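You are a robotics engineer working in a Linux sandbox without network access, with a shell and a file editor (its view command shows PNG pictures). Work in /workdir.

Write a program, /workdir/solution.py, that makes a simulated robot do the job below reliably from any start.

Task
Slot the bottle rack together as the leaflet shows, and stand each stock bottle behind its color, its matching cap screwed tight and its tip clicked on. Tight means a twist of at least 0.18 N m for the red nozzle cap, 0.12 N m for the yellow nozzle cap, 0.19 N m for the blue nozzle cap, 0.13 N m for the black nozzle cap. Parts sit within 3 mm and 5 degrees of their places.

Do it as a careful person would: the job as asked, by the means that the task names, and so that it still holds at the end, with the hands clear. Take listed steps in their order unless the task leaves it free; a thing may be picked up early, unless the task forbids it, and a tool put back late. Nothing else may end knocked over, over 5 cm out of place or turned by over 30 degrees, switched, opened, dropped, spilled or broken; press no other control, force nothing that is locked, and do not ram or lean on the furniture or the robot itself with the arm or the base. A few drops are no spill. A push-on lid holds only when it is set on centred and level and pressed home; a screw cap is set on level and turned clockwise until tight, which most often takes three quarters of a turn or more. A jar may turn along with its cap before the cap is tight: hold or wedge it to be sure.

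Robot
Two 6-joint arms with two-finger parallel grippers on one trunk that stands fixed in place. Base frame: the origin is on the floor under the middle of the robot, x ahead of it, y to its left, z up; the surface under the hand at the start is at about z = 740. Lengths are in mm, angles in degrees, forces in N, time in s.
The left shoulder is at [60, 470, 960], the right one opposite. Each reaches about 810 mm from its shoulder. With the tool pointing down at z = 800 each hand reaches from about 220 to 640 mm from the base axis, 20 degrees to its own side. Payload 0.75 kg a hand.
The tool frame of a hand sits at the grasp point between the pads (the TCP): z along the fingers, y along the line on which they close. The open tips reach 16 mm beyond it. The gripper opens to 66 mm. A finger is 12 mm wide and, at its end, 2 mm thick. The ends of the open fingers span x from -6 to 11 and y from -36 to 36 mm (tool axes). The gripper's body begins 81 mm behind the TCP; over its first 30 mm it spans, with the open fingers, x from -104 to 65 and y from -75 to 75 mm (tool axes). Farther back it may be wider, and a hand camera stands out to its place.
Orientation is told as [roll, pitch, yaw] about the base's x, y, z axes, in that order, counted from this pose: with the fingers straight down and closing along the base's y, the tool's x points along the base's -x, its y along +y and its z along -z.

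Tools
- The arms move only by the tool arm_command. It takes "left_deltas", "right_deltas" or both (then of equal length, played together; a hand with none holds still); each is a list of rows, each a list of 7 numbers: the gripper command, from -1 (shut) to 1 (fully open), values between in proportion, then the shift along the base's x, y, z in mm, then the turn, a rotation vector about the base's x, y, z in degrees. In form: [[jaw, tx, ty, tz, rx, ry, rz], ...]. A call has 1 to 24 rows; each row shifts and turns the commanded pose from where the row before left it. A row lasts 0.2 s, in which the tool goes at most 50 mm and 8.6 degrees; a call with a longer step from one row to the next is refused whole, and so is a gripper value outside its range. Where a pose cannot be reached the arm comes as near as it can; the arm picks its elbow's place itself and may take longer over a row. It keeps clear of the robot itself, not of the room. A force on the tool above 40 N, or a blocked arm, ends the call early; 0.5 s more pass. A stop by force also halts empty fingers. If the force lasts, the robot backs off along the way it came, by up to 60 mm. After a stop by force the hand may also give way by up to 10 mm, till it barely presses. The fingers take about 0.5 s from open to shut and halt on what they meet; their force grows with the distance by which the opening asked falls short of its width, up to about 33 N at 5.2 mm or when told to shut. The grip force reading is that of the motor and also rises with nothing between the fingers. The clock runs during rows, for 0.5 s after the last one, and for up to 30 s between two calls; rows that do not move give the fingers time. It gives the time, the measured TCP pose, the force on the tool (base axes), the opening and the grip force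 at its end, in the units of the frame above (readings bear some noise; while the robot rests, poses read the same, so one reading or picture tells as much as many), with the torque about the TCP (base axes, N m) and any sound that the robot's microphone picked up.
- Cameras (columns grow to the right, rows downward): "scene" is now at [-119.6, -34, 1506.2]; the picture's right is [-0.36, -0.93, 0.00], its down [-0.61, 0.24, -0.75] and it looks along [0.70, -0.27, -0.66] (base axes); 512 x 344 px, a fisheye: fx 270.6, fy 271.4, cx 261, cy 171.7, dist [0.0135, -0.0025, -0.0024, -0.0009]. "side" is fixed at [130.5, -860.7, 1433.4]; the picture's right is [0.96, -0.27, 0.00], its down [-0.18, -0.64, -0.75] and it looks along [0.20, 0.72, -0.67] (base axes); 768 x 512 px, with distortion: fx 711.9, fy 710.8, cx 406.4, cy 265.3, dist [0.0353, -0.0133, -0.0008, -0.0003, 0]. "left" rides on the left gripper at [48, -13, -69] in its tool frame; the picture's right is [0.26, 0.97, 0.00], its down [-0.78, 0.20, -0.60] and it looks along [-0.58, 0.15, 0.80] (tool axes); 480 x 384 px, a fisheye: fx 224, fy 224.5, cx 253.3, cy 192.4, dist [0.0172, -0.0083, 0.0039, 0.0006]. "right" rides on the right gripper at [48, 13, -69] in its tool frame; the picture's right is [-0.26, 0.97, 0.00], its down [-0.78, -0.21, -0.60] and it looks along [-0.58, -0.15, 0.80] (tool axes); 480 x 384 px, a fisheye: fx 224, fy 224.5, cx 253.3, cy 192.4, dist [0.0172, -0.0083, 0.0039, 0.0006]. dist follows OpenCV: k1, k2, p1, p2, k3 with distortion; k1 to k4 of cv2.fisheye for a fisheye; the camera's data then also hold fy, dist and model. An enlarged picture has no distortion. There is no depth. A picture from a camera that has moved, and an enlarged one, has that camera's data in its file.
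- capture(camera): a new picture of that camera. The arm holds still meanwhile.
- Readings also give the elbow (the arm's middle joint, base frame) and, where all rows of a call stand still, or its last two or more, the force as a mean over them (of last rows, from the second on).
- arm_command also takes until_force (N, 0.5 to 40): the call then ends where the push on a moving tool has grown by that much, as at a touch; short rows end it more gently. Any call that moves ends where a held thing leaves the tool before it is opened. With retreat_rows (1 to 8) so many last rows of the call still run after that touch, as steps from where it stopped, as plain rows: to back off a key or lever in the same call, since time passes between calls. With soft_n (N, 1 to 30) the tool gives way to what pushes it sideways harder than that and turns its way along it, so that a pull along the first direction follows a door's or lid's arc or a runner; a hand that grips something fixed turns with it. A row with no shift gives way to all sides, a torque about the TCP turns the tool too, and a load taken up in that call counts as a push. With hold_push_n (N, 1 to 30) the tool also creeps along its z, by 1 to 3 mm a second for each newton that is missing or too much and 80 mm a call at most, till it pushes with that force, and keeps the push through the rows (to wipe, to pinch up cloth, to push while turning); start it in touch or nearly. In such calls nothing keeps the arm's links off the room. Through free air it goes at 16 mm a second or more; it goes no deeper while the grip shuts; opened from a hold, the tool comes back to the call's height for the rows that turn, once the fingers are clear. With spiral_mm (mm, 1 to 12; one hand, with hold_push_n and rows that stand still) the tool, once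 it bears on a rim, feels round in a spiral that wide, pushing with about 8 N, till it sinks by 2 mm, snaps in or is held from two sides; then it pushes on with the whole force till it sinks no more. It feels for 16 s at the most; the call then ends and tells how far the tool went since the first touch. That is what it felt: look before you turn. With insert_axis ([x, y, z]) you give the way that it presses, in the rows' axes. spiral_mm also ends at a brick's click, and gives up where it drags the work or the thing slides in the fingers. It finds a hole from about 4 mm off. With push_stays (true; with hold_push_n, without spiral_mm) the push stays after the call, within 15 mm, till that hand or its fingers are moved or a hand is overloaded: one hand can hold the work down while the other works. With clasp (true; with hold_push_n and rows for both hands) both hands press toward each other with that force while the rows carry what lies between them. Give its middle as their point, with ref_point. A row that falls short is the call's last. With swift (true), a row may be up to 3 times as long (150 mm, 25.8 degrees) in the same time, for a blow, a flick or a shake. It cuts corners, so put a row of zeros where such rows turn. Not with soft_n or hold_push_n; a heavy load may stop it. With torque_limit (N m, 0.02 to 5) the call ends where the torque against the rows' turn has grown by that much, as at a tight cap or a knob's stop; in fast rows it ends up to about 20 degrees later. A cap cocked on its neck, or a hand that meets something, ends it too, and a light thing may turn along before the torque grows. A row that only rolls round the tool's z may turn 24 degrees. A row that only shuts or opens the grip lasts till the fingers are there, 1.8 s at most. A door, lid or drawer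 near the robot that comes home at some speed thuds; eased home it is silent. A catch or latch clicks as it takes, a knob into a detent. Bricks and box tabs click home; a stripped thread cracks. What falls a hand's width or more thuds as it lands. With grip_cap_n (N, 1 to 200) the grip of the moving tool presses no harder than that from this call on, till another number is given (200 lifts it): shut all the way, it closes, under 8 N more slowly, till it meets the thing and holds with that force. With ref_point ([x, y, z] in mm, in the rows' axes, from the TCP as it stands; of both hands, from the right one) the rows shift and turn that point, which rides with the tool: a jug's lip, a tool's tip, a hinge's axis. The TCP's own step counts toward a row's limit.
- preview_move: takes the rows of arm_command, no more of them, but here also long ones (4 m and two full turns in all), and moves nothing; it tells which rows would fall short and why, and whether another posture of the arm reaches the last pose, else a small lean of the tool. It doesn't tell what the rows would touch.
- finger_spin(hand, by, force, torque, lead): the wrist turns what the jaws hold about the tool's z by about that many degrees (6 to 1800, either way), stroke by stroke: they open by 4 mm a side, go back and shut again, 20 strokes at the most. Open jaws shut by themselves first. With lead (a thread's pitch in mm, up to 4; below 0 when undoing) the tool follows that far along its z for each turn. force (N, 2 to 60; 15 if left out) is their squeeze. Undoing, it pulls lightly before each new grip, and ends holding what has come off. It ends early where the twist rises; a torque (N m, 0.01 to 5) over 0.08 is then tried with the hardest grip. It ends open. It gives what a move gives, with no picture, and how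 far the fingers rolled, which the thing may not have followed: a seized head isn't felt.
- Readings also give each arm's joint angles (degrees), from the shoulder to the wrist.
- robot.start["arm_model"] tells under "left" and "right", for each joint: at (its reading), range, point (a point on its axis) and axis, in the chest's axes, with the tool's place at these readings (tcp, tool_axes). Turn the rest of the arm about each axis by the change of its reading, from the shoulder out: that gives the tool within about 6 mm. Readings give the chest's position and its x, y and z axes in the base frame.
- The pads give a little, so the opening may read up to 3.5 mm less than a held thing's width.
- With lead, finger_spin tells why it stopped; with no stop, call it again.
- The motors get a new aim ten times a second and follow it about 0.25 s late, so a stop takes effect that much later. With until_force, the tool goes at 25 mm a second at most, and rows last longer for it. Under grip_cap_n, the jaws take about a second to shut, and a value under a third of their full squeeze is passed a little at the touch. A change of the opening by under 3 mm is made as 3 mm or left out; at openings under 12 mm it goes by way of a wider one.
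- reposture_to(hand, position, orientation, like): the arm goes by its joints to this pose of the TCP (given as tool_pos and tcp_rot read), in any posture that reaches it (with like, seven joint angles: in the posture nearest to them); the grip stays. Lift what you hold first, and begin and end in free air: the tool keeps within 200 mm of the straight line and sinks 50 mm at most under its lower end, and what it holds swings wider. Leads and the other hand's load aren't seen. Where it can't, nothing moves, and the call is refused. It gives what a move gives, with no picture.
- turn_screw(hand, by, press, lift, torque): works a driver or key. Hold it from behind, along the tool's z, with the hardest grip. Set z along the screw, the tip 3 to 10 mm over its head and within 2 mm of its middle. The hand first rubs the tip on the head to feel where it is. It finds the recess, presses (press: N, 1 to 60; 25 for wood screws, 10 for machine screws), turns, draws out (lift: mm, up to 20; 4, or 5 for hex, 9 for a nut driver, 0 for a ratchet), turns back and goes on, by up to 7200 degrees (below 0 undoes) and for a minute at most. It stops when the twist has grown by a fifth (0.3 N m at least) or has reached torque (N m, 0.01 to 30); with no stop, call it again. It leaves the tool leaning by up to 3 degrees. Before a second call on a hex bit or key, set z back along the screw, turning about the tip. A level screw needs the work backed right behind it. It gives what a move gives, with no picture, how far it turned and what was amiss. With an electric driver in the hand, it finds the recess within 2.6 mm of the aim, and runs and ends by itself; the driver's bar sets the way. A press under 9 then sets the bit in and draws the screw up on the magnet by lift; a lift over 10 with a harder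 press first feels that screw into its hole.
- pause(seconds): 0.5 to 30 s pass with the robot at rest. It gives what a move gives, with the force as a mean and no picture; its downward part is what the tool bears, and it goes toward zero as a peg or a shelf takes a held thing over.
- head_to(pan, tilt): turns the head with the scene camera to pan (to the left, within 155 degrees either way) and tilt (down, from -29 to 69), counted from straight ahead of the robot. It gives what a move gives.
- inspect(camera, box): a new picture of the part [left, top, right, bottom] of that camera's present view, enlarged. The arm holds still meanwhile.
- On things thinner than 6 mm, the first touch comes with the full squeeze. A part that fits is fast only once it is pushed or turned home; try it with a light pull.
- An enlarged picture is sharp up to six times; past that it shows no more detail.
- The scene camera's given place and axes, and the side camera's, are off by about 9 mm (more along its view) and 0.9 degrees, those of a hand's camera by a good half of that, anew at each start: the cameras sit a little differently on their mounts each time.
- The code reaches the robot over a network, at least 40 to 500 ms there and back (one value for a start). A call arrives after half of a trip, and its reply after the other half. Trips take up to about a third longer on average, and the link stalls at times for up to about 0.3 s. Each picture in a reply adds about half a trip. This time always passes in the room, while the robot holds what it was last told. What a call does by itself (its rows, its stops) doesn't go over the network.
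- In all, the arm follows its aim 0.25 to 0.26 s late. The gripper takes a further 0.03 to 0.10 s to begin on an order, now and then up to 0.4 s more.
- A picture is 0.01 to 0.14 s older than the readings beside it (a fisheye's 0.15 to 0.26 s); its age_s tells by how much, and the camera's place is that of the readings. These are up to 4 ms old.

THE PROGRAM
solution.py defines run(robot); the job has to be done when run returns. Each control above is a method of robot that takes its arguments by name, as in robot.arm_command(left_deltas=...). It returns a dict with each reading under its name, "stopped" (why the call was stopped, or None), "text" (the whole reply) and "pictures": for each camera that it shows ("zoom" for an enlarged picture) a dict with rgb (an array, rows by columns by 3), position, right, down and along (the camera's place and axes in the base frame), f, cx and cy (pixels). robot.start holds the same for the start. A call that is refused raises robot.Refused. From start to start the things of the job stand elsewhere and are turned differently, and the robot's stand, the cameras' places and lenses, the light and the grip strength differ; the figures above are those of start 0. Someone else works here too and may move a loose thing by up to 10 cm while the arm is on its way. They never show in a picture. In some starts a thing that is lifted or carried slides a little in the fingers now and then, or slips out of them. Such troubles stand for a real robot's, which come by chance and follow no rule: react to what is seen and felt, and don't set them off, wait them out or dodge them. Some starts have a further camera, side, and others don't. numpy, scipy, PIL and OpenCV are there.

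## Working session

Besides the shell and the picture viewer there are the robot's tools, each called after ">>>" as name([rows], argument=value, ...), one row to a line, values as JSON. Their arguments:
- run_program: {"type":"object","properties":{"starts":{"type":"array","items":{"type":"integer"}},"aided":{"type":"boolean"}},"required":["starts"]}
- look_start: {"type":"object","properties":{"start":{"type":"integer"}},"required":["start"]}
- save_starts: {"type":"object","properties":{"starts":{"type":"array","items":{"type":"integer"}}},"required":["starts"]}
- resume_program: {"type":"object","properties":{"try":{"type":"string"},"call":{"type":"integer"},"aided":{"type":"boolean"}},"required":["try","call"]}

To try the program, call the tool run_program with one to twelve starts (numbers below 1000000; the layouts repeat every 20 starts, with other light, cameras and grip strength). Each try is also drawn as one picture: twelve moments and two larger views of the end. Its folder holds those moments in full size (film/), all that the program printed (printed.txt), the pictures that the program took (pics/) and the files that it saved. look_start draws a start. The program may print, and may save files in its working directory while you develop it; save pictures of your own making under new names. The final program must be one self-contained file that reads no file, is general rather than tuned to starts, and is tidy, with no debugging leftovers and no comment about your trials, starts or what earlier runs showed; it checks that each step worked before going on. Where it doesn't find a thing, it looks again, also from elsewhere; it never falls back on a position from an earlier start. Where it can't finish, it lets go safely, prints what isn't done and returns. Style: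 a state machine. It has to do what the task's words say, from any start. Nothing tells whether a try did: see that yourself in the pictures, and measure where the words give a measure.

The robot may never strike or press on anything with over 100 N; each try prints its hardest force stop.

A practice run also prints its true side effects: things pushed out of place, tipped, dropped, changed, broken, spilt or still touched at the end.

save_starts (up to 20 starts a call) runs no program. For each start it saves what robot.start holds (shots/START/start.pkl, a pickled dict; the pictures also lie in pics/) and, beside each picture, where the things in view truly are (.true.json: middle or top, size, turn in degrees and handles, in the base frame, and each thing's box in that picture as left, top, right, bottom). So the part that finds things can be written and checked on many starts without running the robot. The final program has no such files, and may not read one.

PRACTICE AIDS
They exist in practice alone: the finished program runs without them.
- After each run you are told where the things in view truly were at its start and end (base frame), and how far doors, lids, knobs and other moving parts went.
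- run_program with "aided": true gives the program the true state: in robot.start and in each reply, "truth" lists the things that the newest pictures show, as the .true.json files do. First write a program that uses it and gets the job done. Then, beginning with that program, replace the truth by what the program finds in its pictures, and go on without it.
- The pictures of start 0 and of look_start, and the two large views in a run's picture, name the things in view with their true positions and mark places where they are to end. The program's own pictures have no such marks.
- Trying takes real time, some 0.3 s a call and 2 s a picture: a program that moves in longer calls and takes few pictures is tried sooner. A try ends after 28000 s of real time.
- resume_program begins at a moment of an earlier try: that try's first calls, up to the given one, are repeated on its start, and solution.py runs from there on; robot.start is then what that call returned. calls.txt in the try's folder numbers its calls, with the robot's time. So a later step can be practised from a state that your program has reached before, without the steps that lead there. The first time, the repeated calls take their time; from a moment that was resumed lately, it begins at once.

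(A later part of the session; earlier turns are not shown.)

>>> run_program(starts=[13,3,0], aided=true)

```text
start 13: the program crashed; ended at 138 s after 73 calls; force stops 0; side effects: none; picture: runs/009_start13/film.png
truly, at the start (base frame, mm): bottle rack base middle [344.0, -10.0, 771.0], turned 37.0 degrees; labeled front rail middle [375.0, 411.0, 773.0], turned -2.0 degrees; slotted divider middle [298.0, 344.0, 774.0], turned -92.0 degrees; slotted divider middle [296.0, 289.0, 774.0], turned -92.0 degrees; slotted divider middle [294.0, 234.0, 774.0], turned -92.0 degrees; slotted divider middle [447.0, 314.0, 774.0], turned -92.0 degrees; slotted divider middle [445.0, 259.0, 774.0], turned -92.0 degrees; red stock bottle middle [510.0, -235.0, 801.0], turned -88.0 degrees; yellow stock bottle middle [425.0, -239.0, 801.0], turned -88.0 degrees; blue stock bottle middle [514.0, -335.0, 801.0], turned -88.0 degrees; black stock bottle middle [429.0, -339.0, 801.0], turned -88.0 degrees; red nozzle cap middle [331.0, -262.0, 765.0], turned -88.0 degrees; red nozzle tip middle [255.0, -385.0, 757.0], turned -88.0 degrees; yellow nozzle cap middle [335.0, -382.0, 765.0], turned -88.0 degrees; yellow nozzle tip middle [253.0, -325.0, 757.0], turned -88.0 degrees; blue nozzle cap middle [329.0, -202.0, 765.0], turned -88.0 degrees
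truly, at the end (base frame, mm): bottle rack base middle [344.0, -10.0, 771.0], turned 37.0 degrees; labeled front rail middle [375.0, 411.0, 773.0], turned -2.0 degrees; slotted divider middle [298.0, 344.0, 774.0], turned -92.0 degrees; slotted divider middle [296.0, 289.0, 774.0], turned -92.0 degrees; slotted divider middle [294.0, 234.0, 774.0], turned -92.0 degrees; slotted divider middle [447.0, 314.0, 774.0], turned -92.0 degrees; slotted divider middle [445.0, 259.0, 774.0], turned -92.0 degrees; red stock bottle middle [510.0, -235.0, 801.0], turned -88.0 degrees; yellow stock bottle middle [425.0, -239.0, 801.0], turned -88.0 degrees; blue stock bottle middle [514.0, -335.0, 801.0], turned -88.0 degrees; black stock bottle middle [429.0, -339.0, 801.0], turned -88.0 degrees; red nozzle cap middle [331.0, -262.0, 765.0], turned -88.0 degrees; red nozzle tip middle [255.0, -385.0, 757.0], turned -88.0 degrees; yellow nozzle cap middle [335.0, -382.0, 765.0], turned -88.0 degrees; yellow nozzle tip middle [253.0, -325.0, 757.0], turned -88.0 degrees; blue nozzle cap middle [329.0, -202.0, 765.0], turned -88.0 degrees
Traceback (most recent call last):
  File "solution.py", line 191, in run
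    h.path([h.chain.forward(q1+(q-q1)*(i+1)/k) for i in range(k)]+[T]); shot(h,'far')
    ~~~~~~^^^^^^^^^^^^^^^^^^^^^^^^^^^^^^^^^^^^^^^^^^^^^^^^^^^^^^^^^^^^
  File "solution.py", line 163, in path
    s.r = s.robot.arm_command(**{s.name+'_deltas': rows[i:i+24]}, **k)
          ~~~~~~~~~~~~~~~~~~~^^^^^^^^^^^^^^^^^^^^^^^^^^^^^^^^^^^^^^^^^
Refused: row 7 steps farther than a row can; nothing moved

start 3: the program crashed; ended at 59 s after 43 calls; force stops 0; side effects: none; picture: runs/009_start3/film.png
truly, at the start (base frame, mm): bottle rack base middle [333.0, 15.0, 771.0], turned -142.0 degrees; labeled front rail middle [381.0, 473.0, 773.0], turned -5.0 degrees; slotted divider middle [300.0, 410.0, 774.0], turned -95.0 degrees; slotted divider middle [295.0, 355.0, 774.0], turned -95.0 degrees; slotted divider middle [290.0, 300.0, 774.0], turned -95.0 degrees; slotted divider middle [447.0, 371.0, 774.0], turned -95.0 degrees; slotted divider middle [442.0, 316.0, 774.0], turned -95.0 degrees; red stock bottle middle [515.0, -280.0, 801.0], turned -95.0 degrees; yellow stock bottle middle [431.0, -272.0, 801.0], turned -95.0 degrees; blue stock bottle middle [506.0, -380.0, 801.0], turned -95.0 degrees; black stock bottle middle [421.0, -372.0, 801.0], turned -95.0 degrees; red nozzle cap middle [334.0, -283.0, 765.0], turned -95.0 degrees; red nozzle tip middle [242.0, -408.0, 754.0], turned -166.0 degrees; yellow nozzle cap middle [323.0, -403.0, 765.0], turned -95.0 degrees; yellow nozzle tip middle [249.0, -335.0, 757.0], turned -95.0 degrees; blue nozzle cap middle [340.0, -223.0, 765.0], turned -95.0 degrees
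truly, at the end (base frame, mm): bottle rack base middle [333.0, 15.0, 771.0], turned -142.0 degrees; labeled front rail middle [381.0, 473.0, 773.0], turned -5.0 degrees; slotted divider middle [300.0, 410.0, 774.0], turned -95.0 degrees; slotted divider middle [295.0, 355.0, 774.0], turned -95.0 degrees; slotted divider middle [290.0, 300.0, 774.0], turned -95.0 degrees; slotted divider middle [447.0, 371.0, 774.0], turned -95.0 degrees; slotted divider middle [442.0, 316.0, 774.0], turned -95.0 degrees; red stock bottle middle [515.0, -280.0, 801.0], turned -95.0 degrees; yellow stock bottle middle [431.0, -272.0, 801.0], turned -95.0 degrees; blue stock bottle middle [506.0, -380.0, 801.0], turned -95.0 degrees; black stock bottle middle [421.0, -372.0, 801.0], turned -95.0 degrees; red nozzle cap middle [334.0, -283.0, 765.0], turned -95.0 degrees; red nozzle tip middle [242.0, -408.0, 754.0], turned -166.0 degrees; yellow nozzle cap middle [323.0, -403.0, 765.0], turned -95.0 degrees; yellow nozzle tip middle [249.0, -335.0, 757.0], turned -95.0 degrees; blue nozzle cap middle [340.0, -223.0, 765.0], turned -95.0 degrees
Traceback (most recent call last):
  File "solution.py", line 191, in run
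    h.path([h.chain.forward(q1+(q-q1)*(i+1)/k) for i in range(k)]+[T]); shot(h,'far')
    ~~~~~~^^^^^^^^^^^^^^^^^^^^^^^^^^^^^^^^^^^^^^^^^^^^^^^^^^^^^^^^^^^^
  File "solution.py", line 163, in path
    s.r = s.robot.arm_command(**{s.name+'_deltas': rows[i:i+24]}, **k)
          ~~~~~~~~~~~~~~~~~~~^^^^^^^^^^^^^^^^^^^^^^^^^^^^^^^^^^^^^^^^^
Refused: row 18 steps farther than a row can; nothing moved

start 0: the program crashed; ended at 5 s after 3 calls; force stops 0; side effects: none; picture: runs/009_start0/film.png
truly, at the start (base frame, mm): bottle rack base middle [397.0, -34.0, 771.0], turned -54.0 degrees; labeled front rail middle [409.0, 375.0, 773.0], turned 1.0 degrees; slotted divider middle [336.0, 303.0, 774.0], turned -89.0 degrees; slotted divider middle [337.0, 248.0, 774.0], turned -89.0 degrees; slotted divider middle [338.0, 193.0, 774.0], turned -89.0 degrees; slotted divider middle [486.0, 282.0, 774.0], turned -89.0 degrees; slotted divider middle [488.0, 227.0, 774.0], turned -89.0 degrees; red stock bottle middle [500.0, -289.0, 801.0], turned -85.0 degrees; yellow stock bottle middle [415.0, -297.0, 801.0], turned -85.0 degrees; blue stock bottle middle [509.0, -388.0, 801.0], turned -85.0 degrees; black stock bottle middle [422.0, -387.0, 801.0], turned 175.0 degrees; red nozzle cap middle [322.0, -325.0, 765.0], turned -85.0 degrees; red nozzle tip middle [254.0, -452.0, 757.0], turned -85.0 degrees; yellow nozzle cap middle [333.0, -445.0, 765.0], turned -85.0 degrees; yellow nozzle tip middle [248.0, -392.0, 757.0], turned -85.0 degrees; blue nozzle cap middle [317.0, -265.0, 765.0], turned -85.0 degrees
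truly, at the end (base frame, mm): bottle rack base middle [397.0, -34.0, 771.0], turned -54.0 degrees; labeled front rail middle [409.0, 375.0, 773.0], turned 1.0 degrees; slotted divider middle [336.0, 303.0, 774.0], turned -89.0 degrees; slotted divider middle [337.0, 248.0, 774.0], turned -89.0 degrees; slotted divider middle [338.0, 193.0, 774.0], turned -89.0 degrees; slotted divider middle [486.0, 282.0, 774.0], turned -89.0 degrees; slotted divider middle [488.0, 227.0, 774.0], turned -89.0 degrees; red stock bottle middle [500.0, -289.0, 801.0], turned -85.0 degrees; yellow stock bottle middle [415.0, -297.0, 801.0], turned -85.0 degrees; blue stock bottle middle [509.0, -388.0, 801.0], turned -85.0 degrees; black stock bottle middle [422.0, -387.0, 801.0], turned 175.0 degrees; red nozzle cap middle [322.0, -325.0, 765.0], turned -85.0 degrees; red nozzle tip middle [254.0, -452.0, 757.0], turned -85.0 degrees; yellow nozzle cap middle [333.0, -445.0, 765.0], turned -85.0 degrees; yellow nozzle tip middle [248.0, -392.0, 757.0], turned -85.0 degrees; blue nozzle cap middle [317.0, -265.0, 765.0], turned -85.0 degrees
Traceback (most recent call last):
  File "solution.py", line 191, in run
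    h.path([h.chain.forward(q1+(q-q1)*(i+1)/k) for i in range(k)]+[T]); shot(h,'far')
    ~~~~~~^^^^^^^^^^^^^^^^^^^^^^^^^^^^^^^^^^^^^^^^^^^^^^^^^^^^^^^^^^^^
  File "solution.py", line 163, in path
    s.r = s.robot.arm_command(**{s.name+'_deltas': rows[i:i+24]}, **k)
          ~~~~~~~~~~~~~~~~~~~^^^^^^^^^^^^^^^^^^^^^^^^^^^^^^^^^^^^^^^^^
Refused: row 1 steps farther than a row can; nothing moved
```

```bash
cd /workdir && ls -la . src exp tmp runs && cat src/a_geom.py
```

```text
.:
total 44
drwxr-xr-x  9 agent agent 4096 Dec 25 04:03 .
drwxr-xr-x 22 root  root  4096 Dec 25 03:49 ..
drwxr-xr-x  2 agent agent 4096 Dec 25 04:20 exp
drwxr-xr-x  2 agent agent 4096 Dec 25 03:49 pics
drwxr-xr-x 13 agent agent 4096 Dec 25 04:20 runs
drwxr-xr-x 22 agent agent 4096 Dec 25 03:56 shots
-rw-r--r--  1 agent agent 7605 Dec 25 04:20 solution.py
drwxr-xr-x  2 agent agent 4096 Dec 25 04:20 src
drwxr-xr-x  3 agent agent 4096 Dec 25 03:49 start0
drwxr-xr-x  2 agent agent 4096 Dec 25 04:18 tmp

exp:
total 28
drwxr-xr-x 2 agent agent 4096 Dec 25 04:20 .
drwxr-xr-x 9 agent agent 4096 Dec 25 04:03 ..
-rw-r--r-- 1 agent agent 1655 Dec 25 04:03 e1.py
-rw-r--r-- 1 agent agent  389 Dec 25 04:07 e2.py
-rw-r--r-- 1 agent agent 1559 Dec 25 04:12 e3.py
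-rw-r--r-- 1 agent agent 1452 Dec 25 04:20 e4.py
-rw-r--r-- 1 agent agent 1437 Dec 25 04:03 lib0.py

runs:
total 52
drwxr-xr-x 13 agent agent 4096 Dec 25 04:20 .
drwxr-xr-x  9 agent agent 4096 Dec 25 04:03 ..
drwxr-xr-x  4 agent agent 4096 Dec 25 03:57 002_start6
drwxr-xr-x  4 agent agent 4096 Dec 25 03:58 003_start6
drwxr-xr-x  4 agent agent 4096 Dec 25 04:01 004_start6
drwxr-xr-x  4 agent agent 4096 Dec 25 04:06 005_start6
drwxr-xr-x  4 agent agent 4096 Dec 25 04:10 006_start26
drwxr-xr-x  4 agent agent 4096 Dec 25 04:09 006_start6
drwxr-xr-x  4 agent agent 4096 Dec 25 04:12 007_start6
drwxr-xr-x  4 agent agent 4096 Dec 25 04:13 008_start6
drwxr-xr-x  4 agent agent 4096 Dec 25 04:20 009_start0
drwxr-xr-x  4 agent agent 4096 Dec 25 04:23 009_start13
drwxr-xr-x  4 agent agent 4096 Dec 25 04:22 009_start3

src:
total 48
drwxr-xr-x 2 agent agent  4096 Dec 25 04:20 .
drwxr-xr-x 9 agent agent  4096 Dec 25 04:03 ..
-rw-r--r-- 1 agent agent  4716 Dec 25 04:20 a_geom.py
-rw-r--r-- 1 agent agent  9613 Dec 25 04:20 b_shapes.py
-rw-r--r-- 1 agent agent 16731 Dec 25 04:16 c_vision.py

tmp:
total 147508
drwxr-xr-x 2 agent agent      4096 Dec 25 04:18 .
drwxr-xr-x 9 agent agent      4096 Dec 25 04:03 ..
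-rw-r--r-- 1 agent agent 148270522 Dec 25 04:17 cases.pkl
-rw-r--r-- 1 agent agent      2779 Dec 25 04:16 draw.py
-rw-r--r-- 1 agent agent       311 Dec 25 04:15 env.py
-rw-r--r-- 1 agent agent      1512 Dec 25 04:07 id.py
-rw-r--r-- 1 agent agent       486 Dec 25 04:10 id2.py
-rw-r--r-- 1 agent agent      1286 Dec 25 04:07 plot.py
-rw-r--r-- 1 agent agent   1379723 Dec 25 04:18 s1.png
-rw-r--r-- 1 agent agent   1333100 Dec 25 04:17 s2.png
-rw-r--r-- 1 agent agent       827 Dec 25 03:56 sheet.py
-rw-r--r-- 1 agent agent       973 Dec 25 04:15 t1.py
-rw-r--r-- 1 agent agent      1420 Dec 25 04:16 t2.py
-rw-r--r-- 1 agent agent      1544 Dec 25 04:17 t3.py
-rw-r--r-- 1 agent agent      1631 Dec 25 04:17 t4.py
-rw-r--r-- 1 agent agent       392 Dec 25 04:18 t5.py
-rw-r--r-- 1 agent agent      3769 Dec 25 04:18 t6.py
-rw-r--r-- 1 agent agent       239 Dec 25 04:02 truth.py
import functools
import math
import numpy as np
import cv2
from scipy.spatial import ConvexHull
from scipy.spatial.transform import Rotation

DOWN = np.diag([-1.0, 1.0, -1.0])
UP = np.array([0.0, 0.0, 1.0])


def vec(*values):
    return np.array(values, float)


def unit(v):
    return np.asarray(v, float) / np.linalg.norm(v)


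def turn(rotvec_deg):
    return cv2.Rodrigues(np.radians(np.asarray(rotvec_deg, float)))[0]


def rotvec(R):
    return Rotation.from_matrix(R).as_rotvec(degrees=True)


def rot_z(deg):
    c, s = math.cos(math.radians(deg)), math.sin(math.radians(deg))
    return np.array([[c, -s, 0], [s, c, 0], [0, 0, 1.0]])


def rot_y(deg):
    c, s = math.cos(math.radians(deg)), math.sin(math.radians(deg))
    return np.array([[c, 0, s], [0, 1.0, 0], [-s, 0, c]])


def rot_x(deg):
    c, s = math.cos(math.radians(deg)), math.sin(math.radians(deg))
    return np.array([[1.0, 0, 0], [0, c, -s], [0, s, c]])


def pose(p=(0, 0, 0), R=None):
    T = np.eye(4)
    T[:3, 3] = p
    if R is not None:
        T[:3, :3] = R
    return T


def inv(T):
    return pose(-T[:3, :3].T @ T[:3, 3], T[:3, :3].T)


def apply(T, points):
    return np.asarray(points, float) @ T[:3, :3].T + T[:3, 3]


def shifted(T, d):
    return pose(T[:3, 3] + d, T[:3, :3])


def wrap(deg):
    return (deg + 180.0) % 360.0 - 180.0


def heading(v):
    return math.degrees(math.atan2(v[1], v[0]))


def angle_between(a, b):
    return math.degrees(math.acos(np.clip(unit(a) @ unit(b), -1, 1)))


def tool_rotation(yaw, lean=0.0):
    """Fingers down, leaning by `lean` toward the heading `yaw`; the camera trails that heading."""
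    return rot_z(yaw) @ rot_y(-lean) @ DOWN


class Chain:
    """Kinematics of one arm: waist, shoulder, elbow and a spherical wrist."""

    def __init__(self, model, chest):
        used = [0, 1, 3, 4, 5, 6]
        point, axis = np.array(model["point"]), np.array(model["axis"])
        self.limits = np.array(model["range"])[used]
        self.shoulder = point[1] + chest
        self.side = math.copysign(1.0, axis[0][2])
        upper = point[3] - point[1]
        self.upper = np.linalg.norm(upper)
        self.fore = np.linalg.norm(point[5] - point[3])
        self.hand = np.linalg.norm(np.array(model["tcp"]) - point[5])
        ahead = rot_z(self.side * model["at"][0])[:, 0]
        self.crook = math.degrees(math.atan2(upper @ ahead, upper[2])) - model["at"][1]

    def frames(self, q):
        """Elbow, wrist and tool pose at the joint angles q."""
        waist = rot_z(self.side * q[0])
        elbow = self.shoulder + waist @ rot_y(q[1] + self.crook)[:, 2] * self.upper
        fore = waist @ rot_y(q[1] + q[2])
        wrist = elbow + fore[:, 2] * self.fore
        R = fore @ rot_z(self.side * q[3]) @ rot_y(q[4]) @ rot_z(self.side * q[5])
        return elbow, wrist, pose(wrist + R[:, 2] * self.hand, R)

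    def forward(self, q):
        return self.frames(q)[2]

    def solve(self, T, near=None):
        """Joint angles (elbow up, forearm unflipped) for the tool pose T, or None."""
        d = T[:3, 3] - T[:3, 2] * self.hand - self.shoulder
        r, span = math.hypot(d[0], d[1]), np.linalg.norm(d)
        bend = (span ** 2 - self.upper ** 2 - self.fore ** 2) / (2 * self.upper * self.fore)
        if abs(bend) >= 1:
            return None
        bend = math.acos(bend)
        lift = math.atan2(r, d[2]) - math.atan2(self.fore * math.sin(bend), self.upper + self.fore * math.cos(bend))
        q = np.zeros(6)
        q[0] = self.side * heading(d)
        q[1] = math.degrees(lift) - self.crook
        q[2] = math.degrees(bend) + self.crook
        W = (rot_z(self.side * q[0]) @ rot_y(q[1] + q[2])).T @ T[:3, :3]
        q[3] = self.side * math.degrees(math.atan2(W[1, 2], W[0, 2]))
        q[4] = math.degrees(math.acos(np.clip(W[2, 2], -1, 1)))
        q[5] = self.side * math.degrees(math.atan2(W[2, 1], -W[2, 0]))
        if near is not None:
            q[5] = near[5] + wrap(q[5] - near[5])
        return q

    def jacobian(self, q):
        """Tool shift (mm) and turn (degrees) for one degree of each joint."""
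        T = self.forward(q)
        J = np.zeros((6, 6))
        for j in range(6):
            U = self.forward(q + 0.01 * np.eye(6)[j])
            J[:, j] = np.r_[U[:3, 3] - T[:3, 3], rotvec(U[:3, :3] @ T[:3, :3].T)] / 0.01
        return J


def read_pose(reply, hand):
    roll, pitch, yaw = reply[hand + "_tcp_rot"]
    return pose(reply[hand + "_tool_pos"], rot_z(yaw) @ rot_y(pitch) @ rot_x(roll) @ DOWN)


def read_joints(reply, hand):
    return np.array(reply[hand + "_joint angles"], float)[[0, 1, 3, 4, 5, 6]]


def pose_angles(T):
    return Rotation.from_matrix(T[:3, :3] @ DOWN).as_euler("xyz", degrees=True)
```

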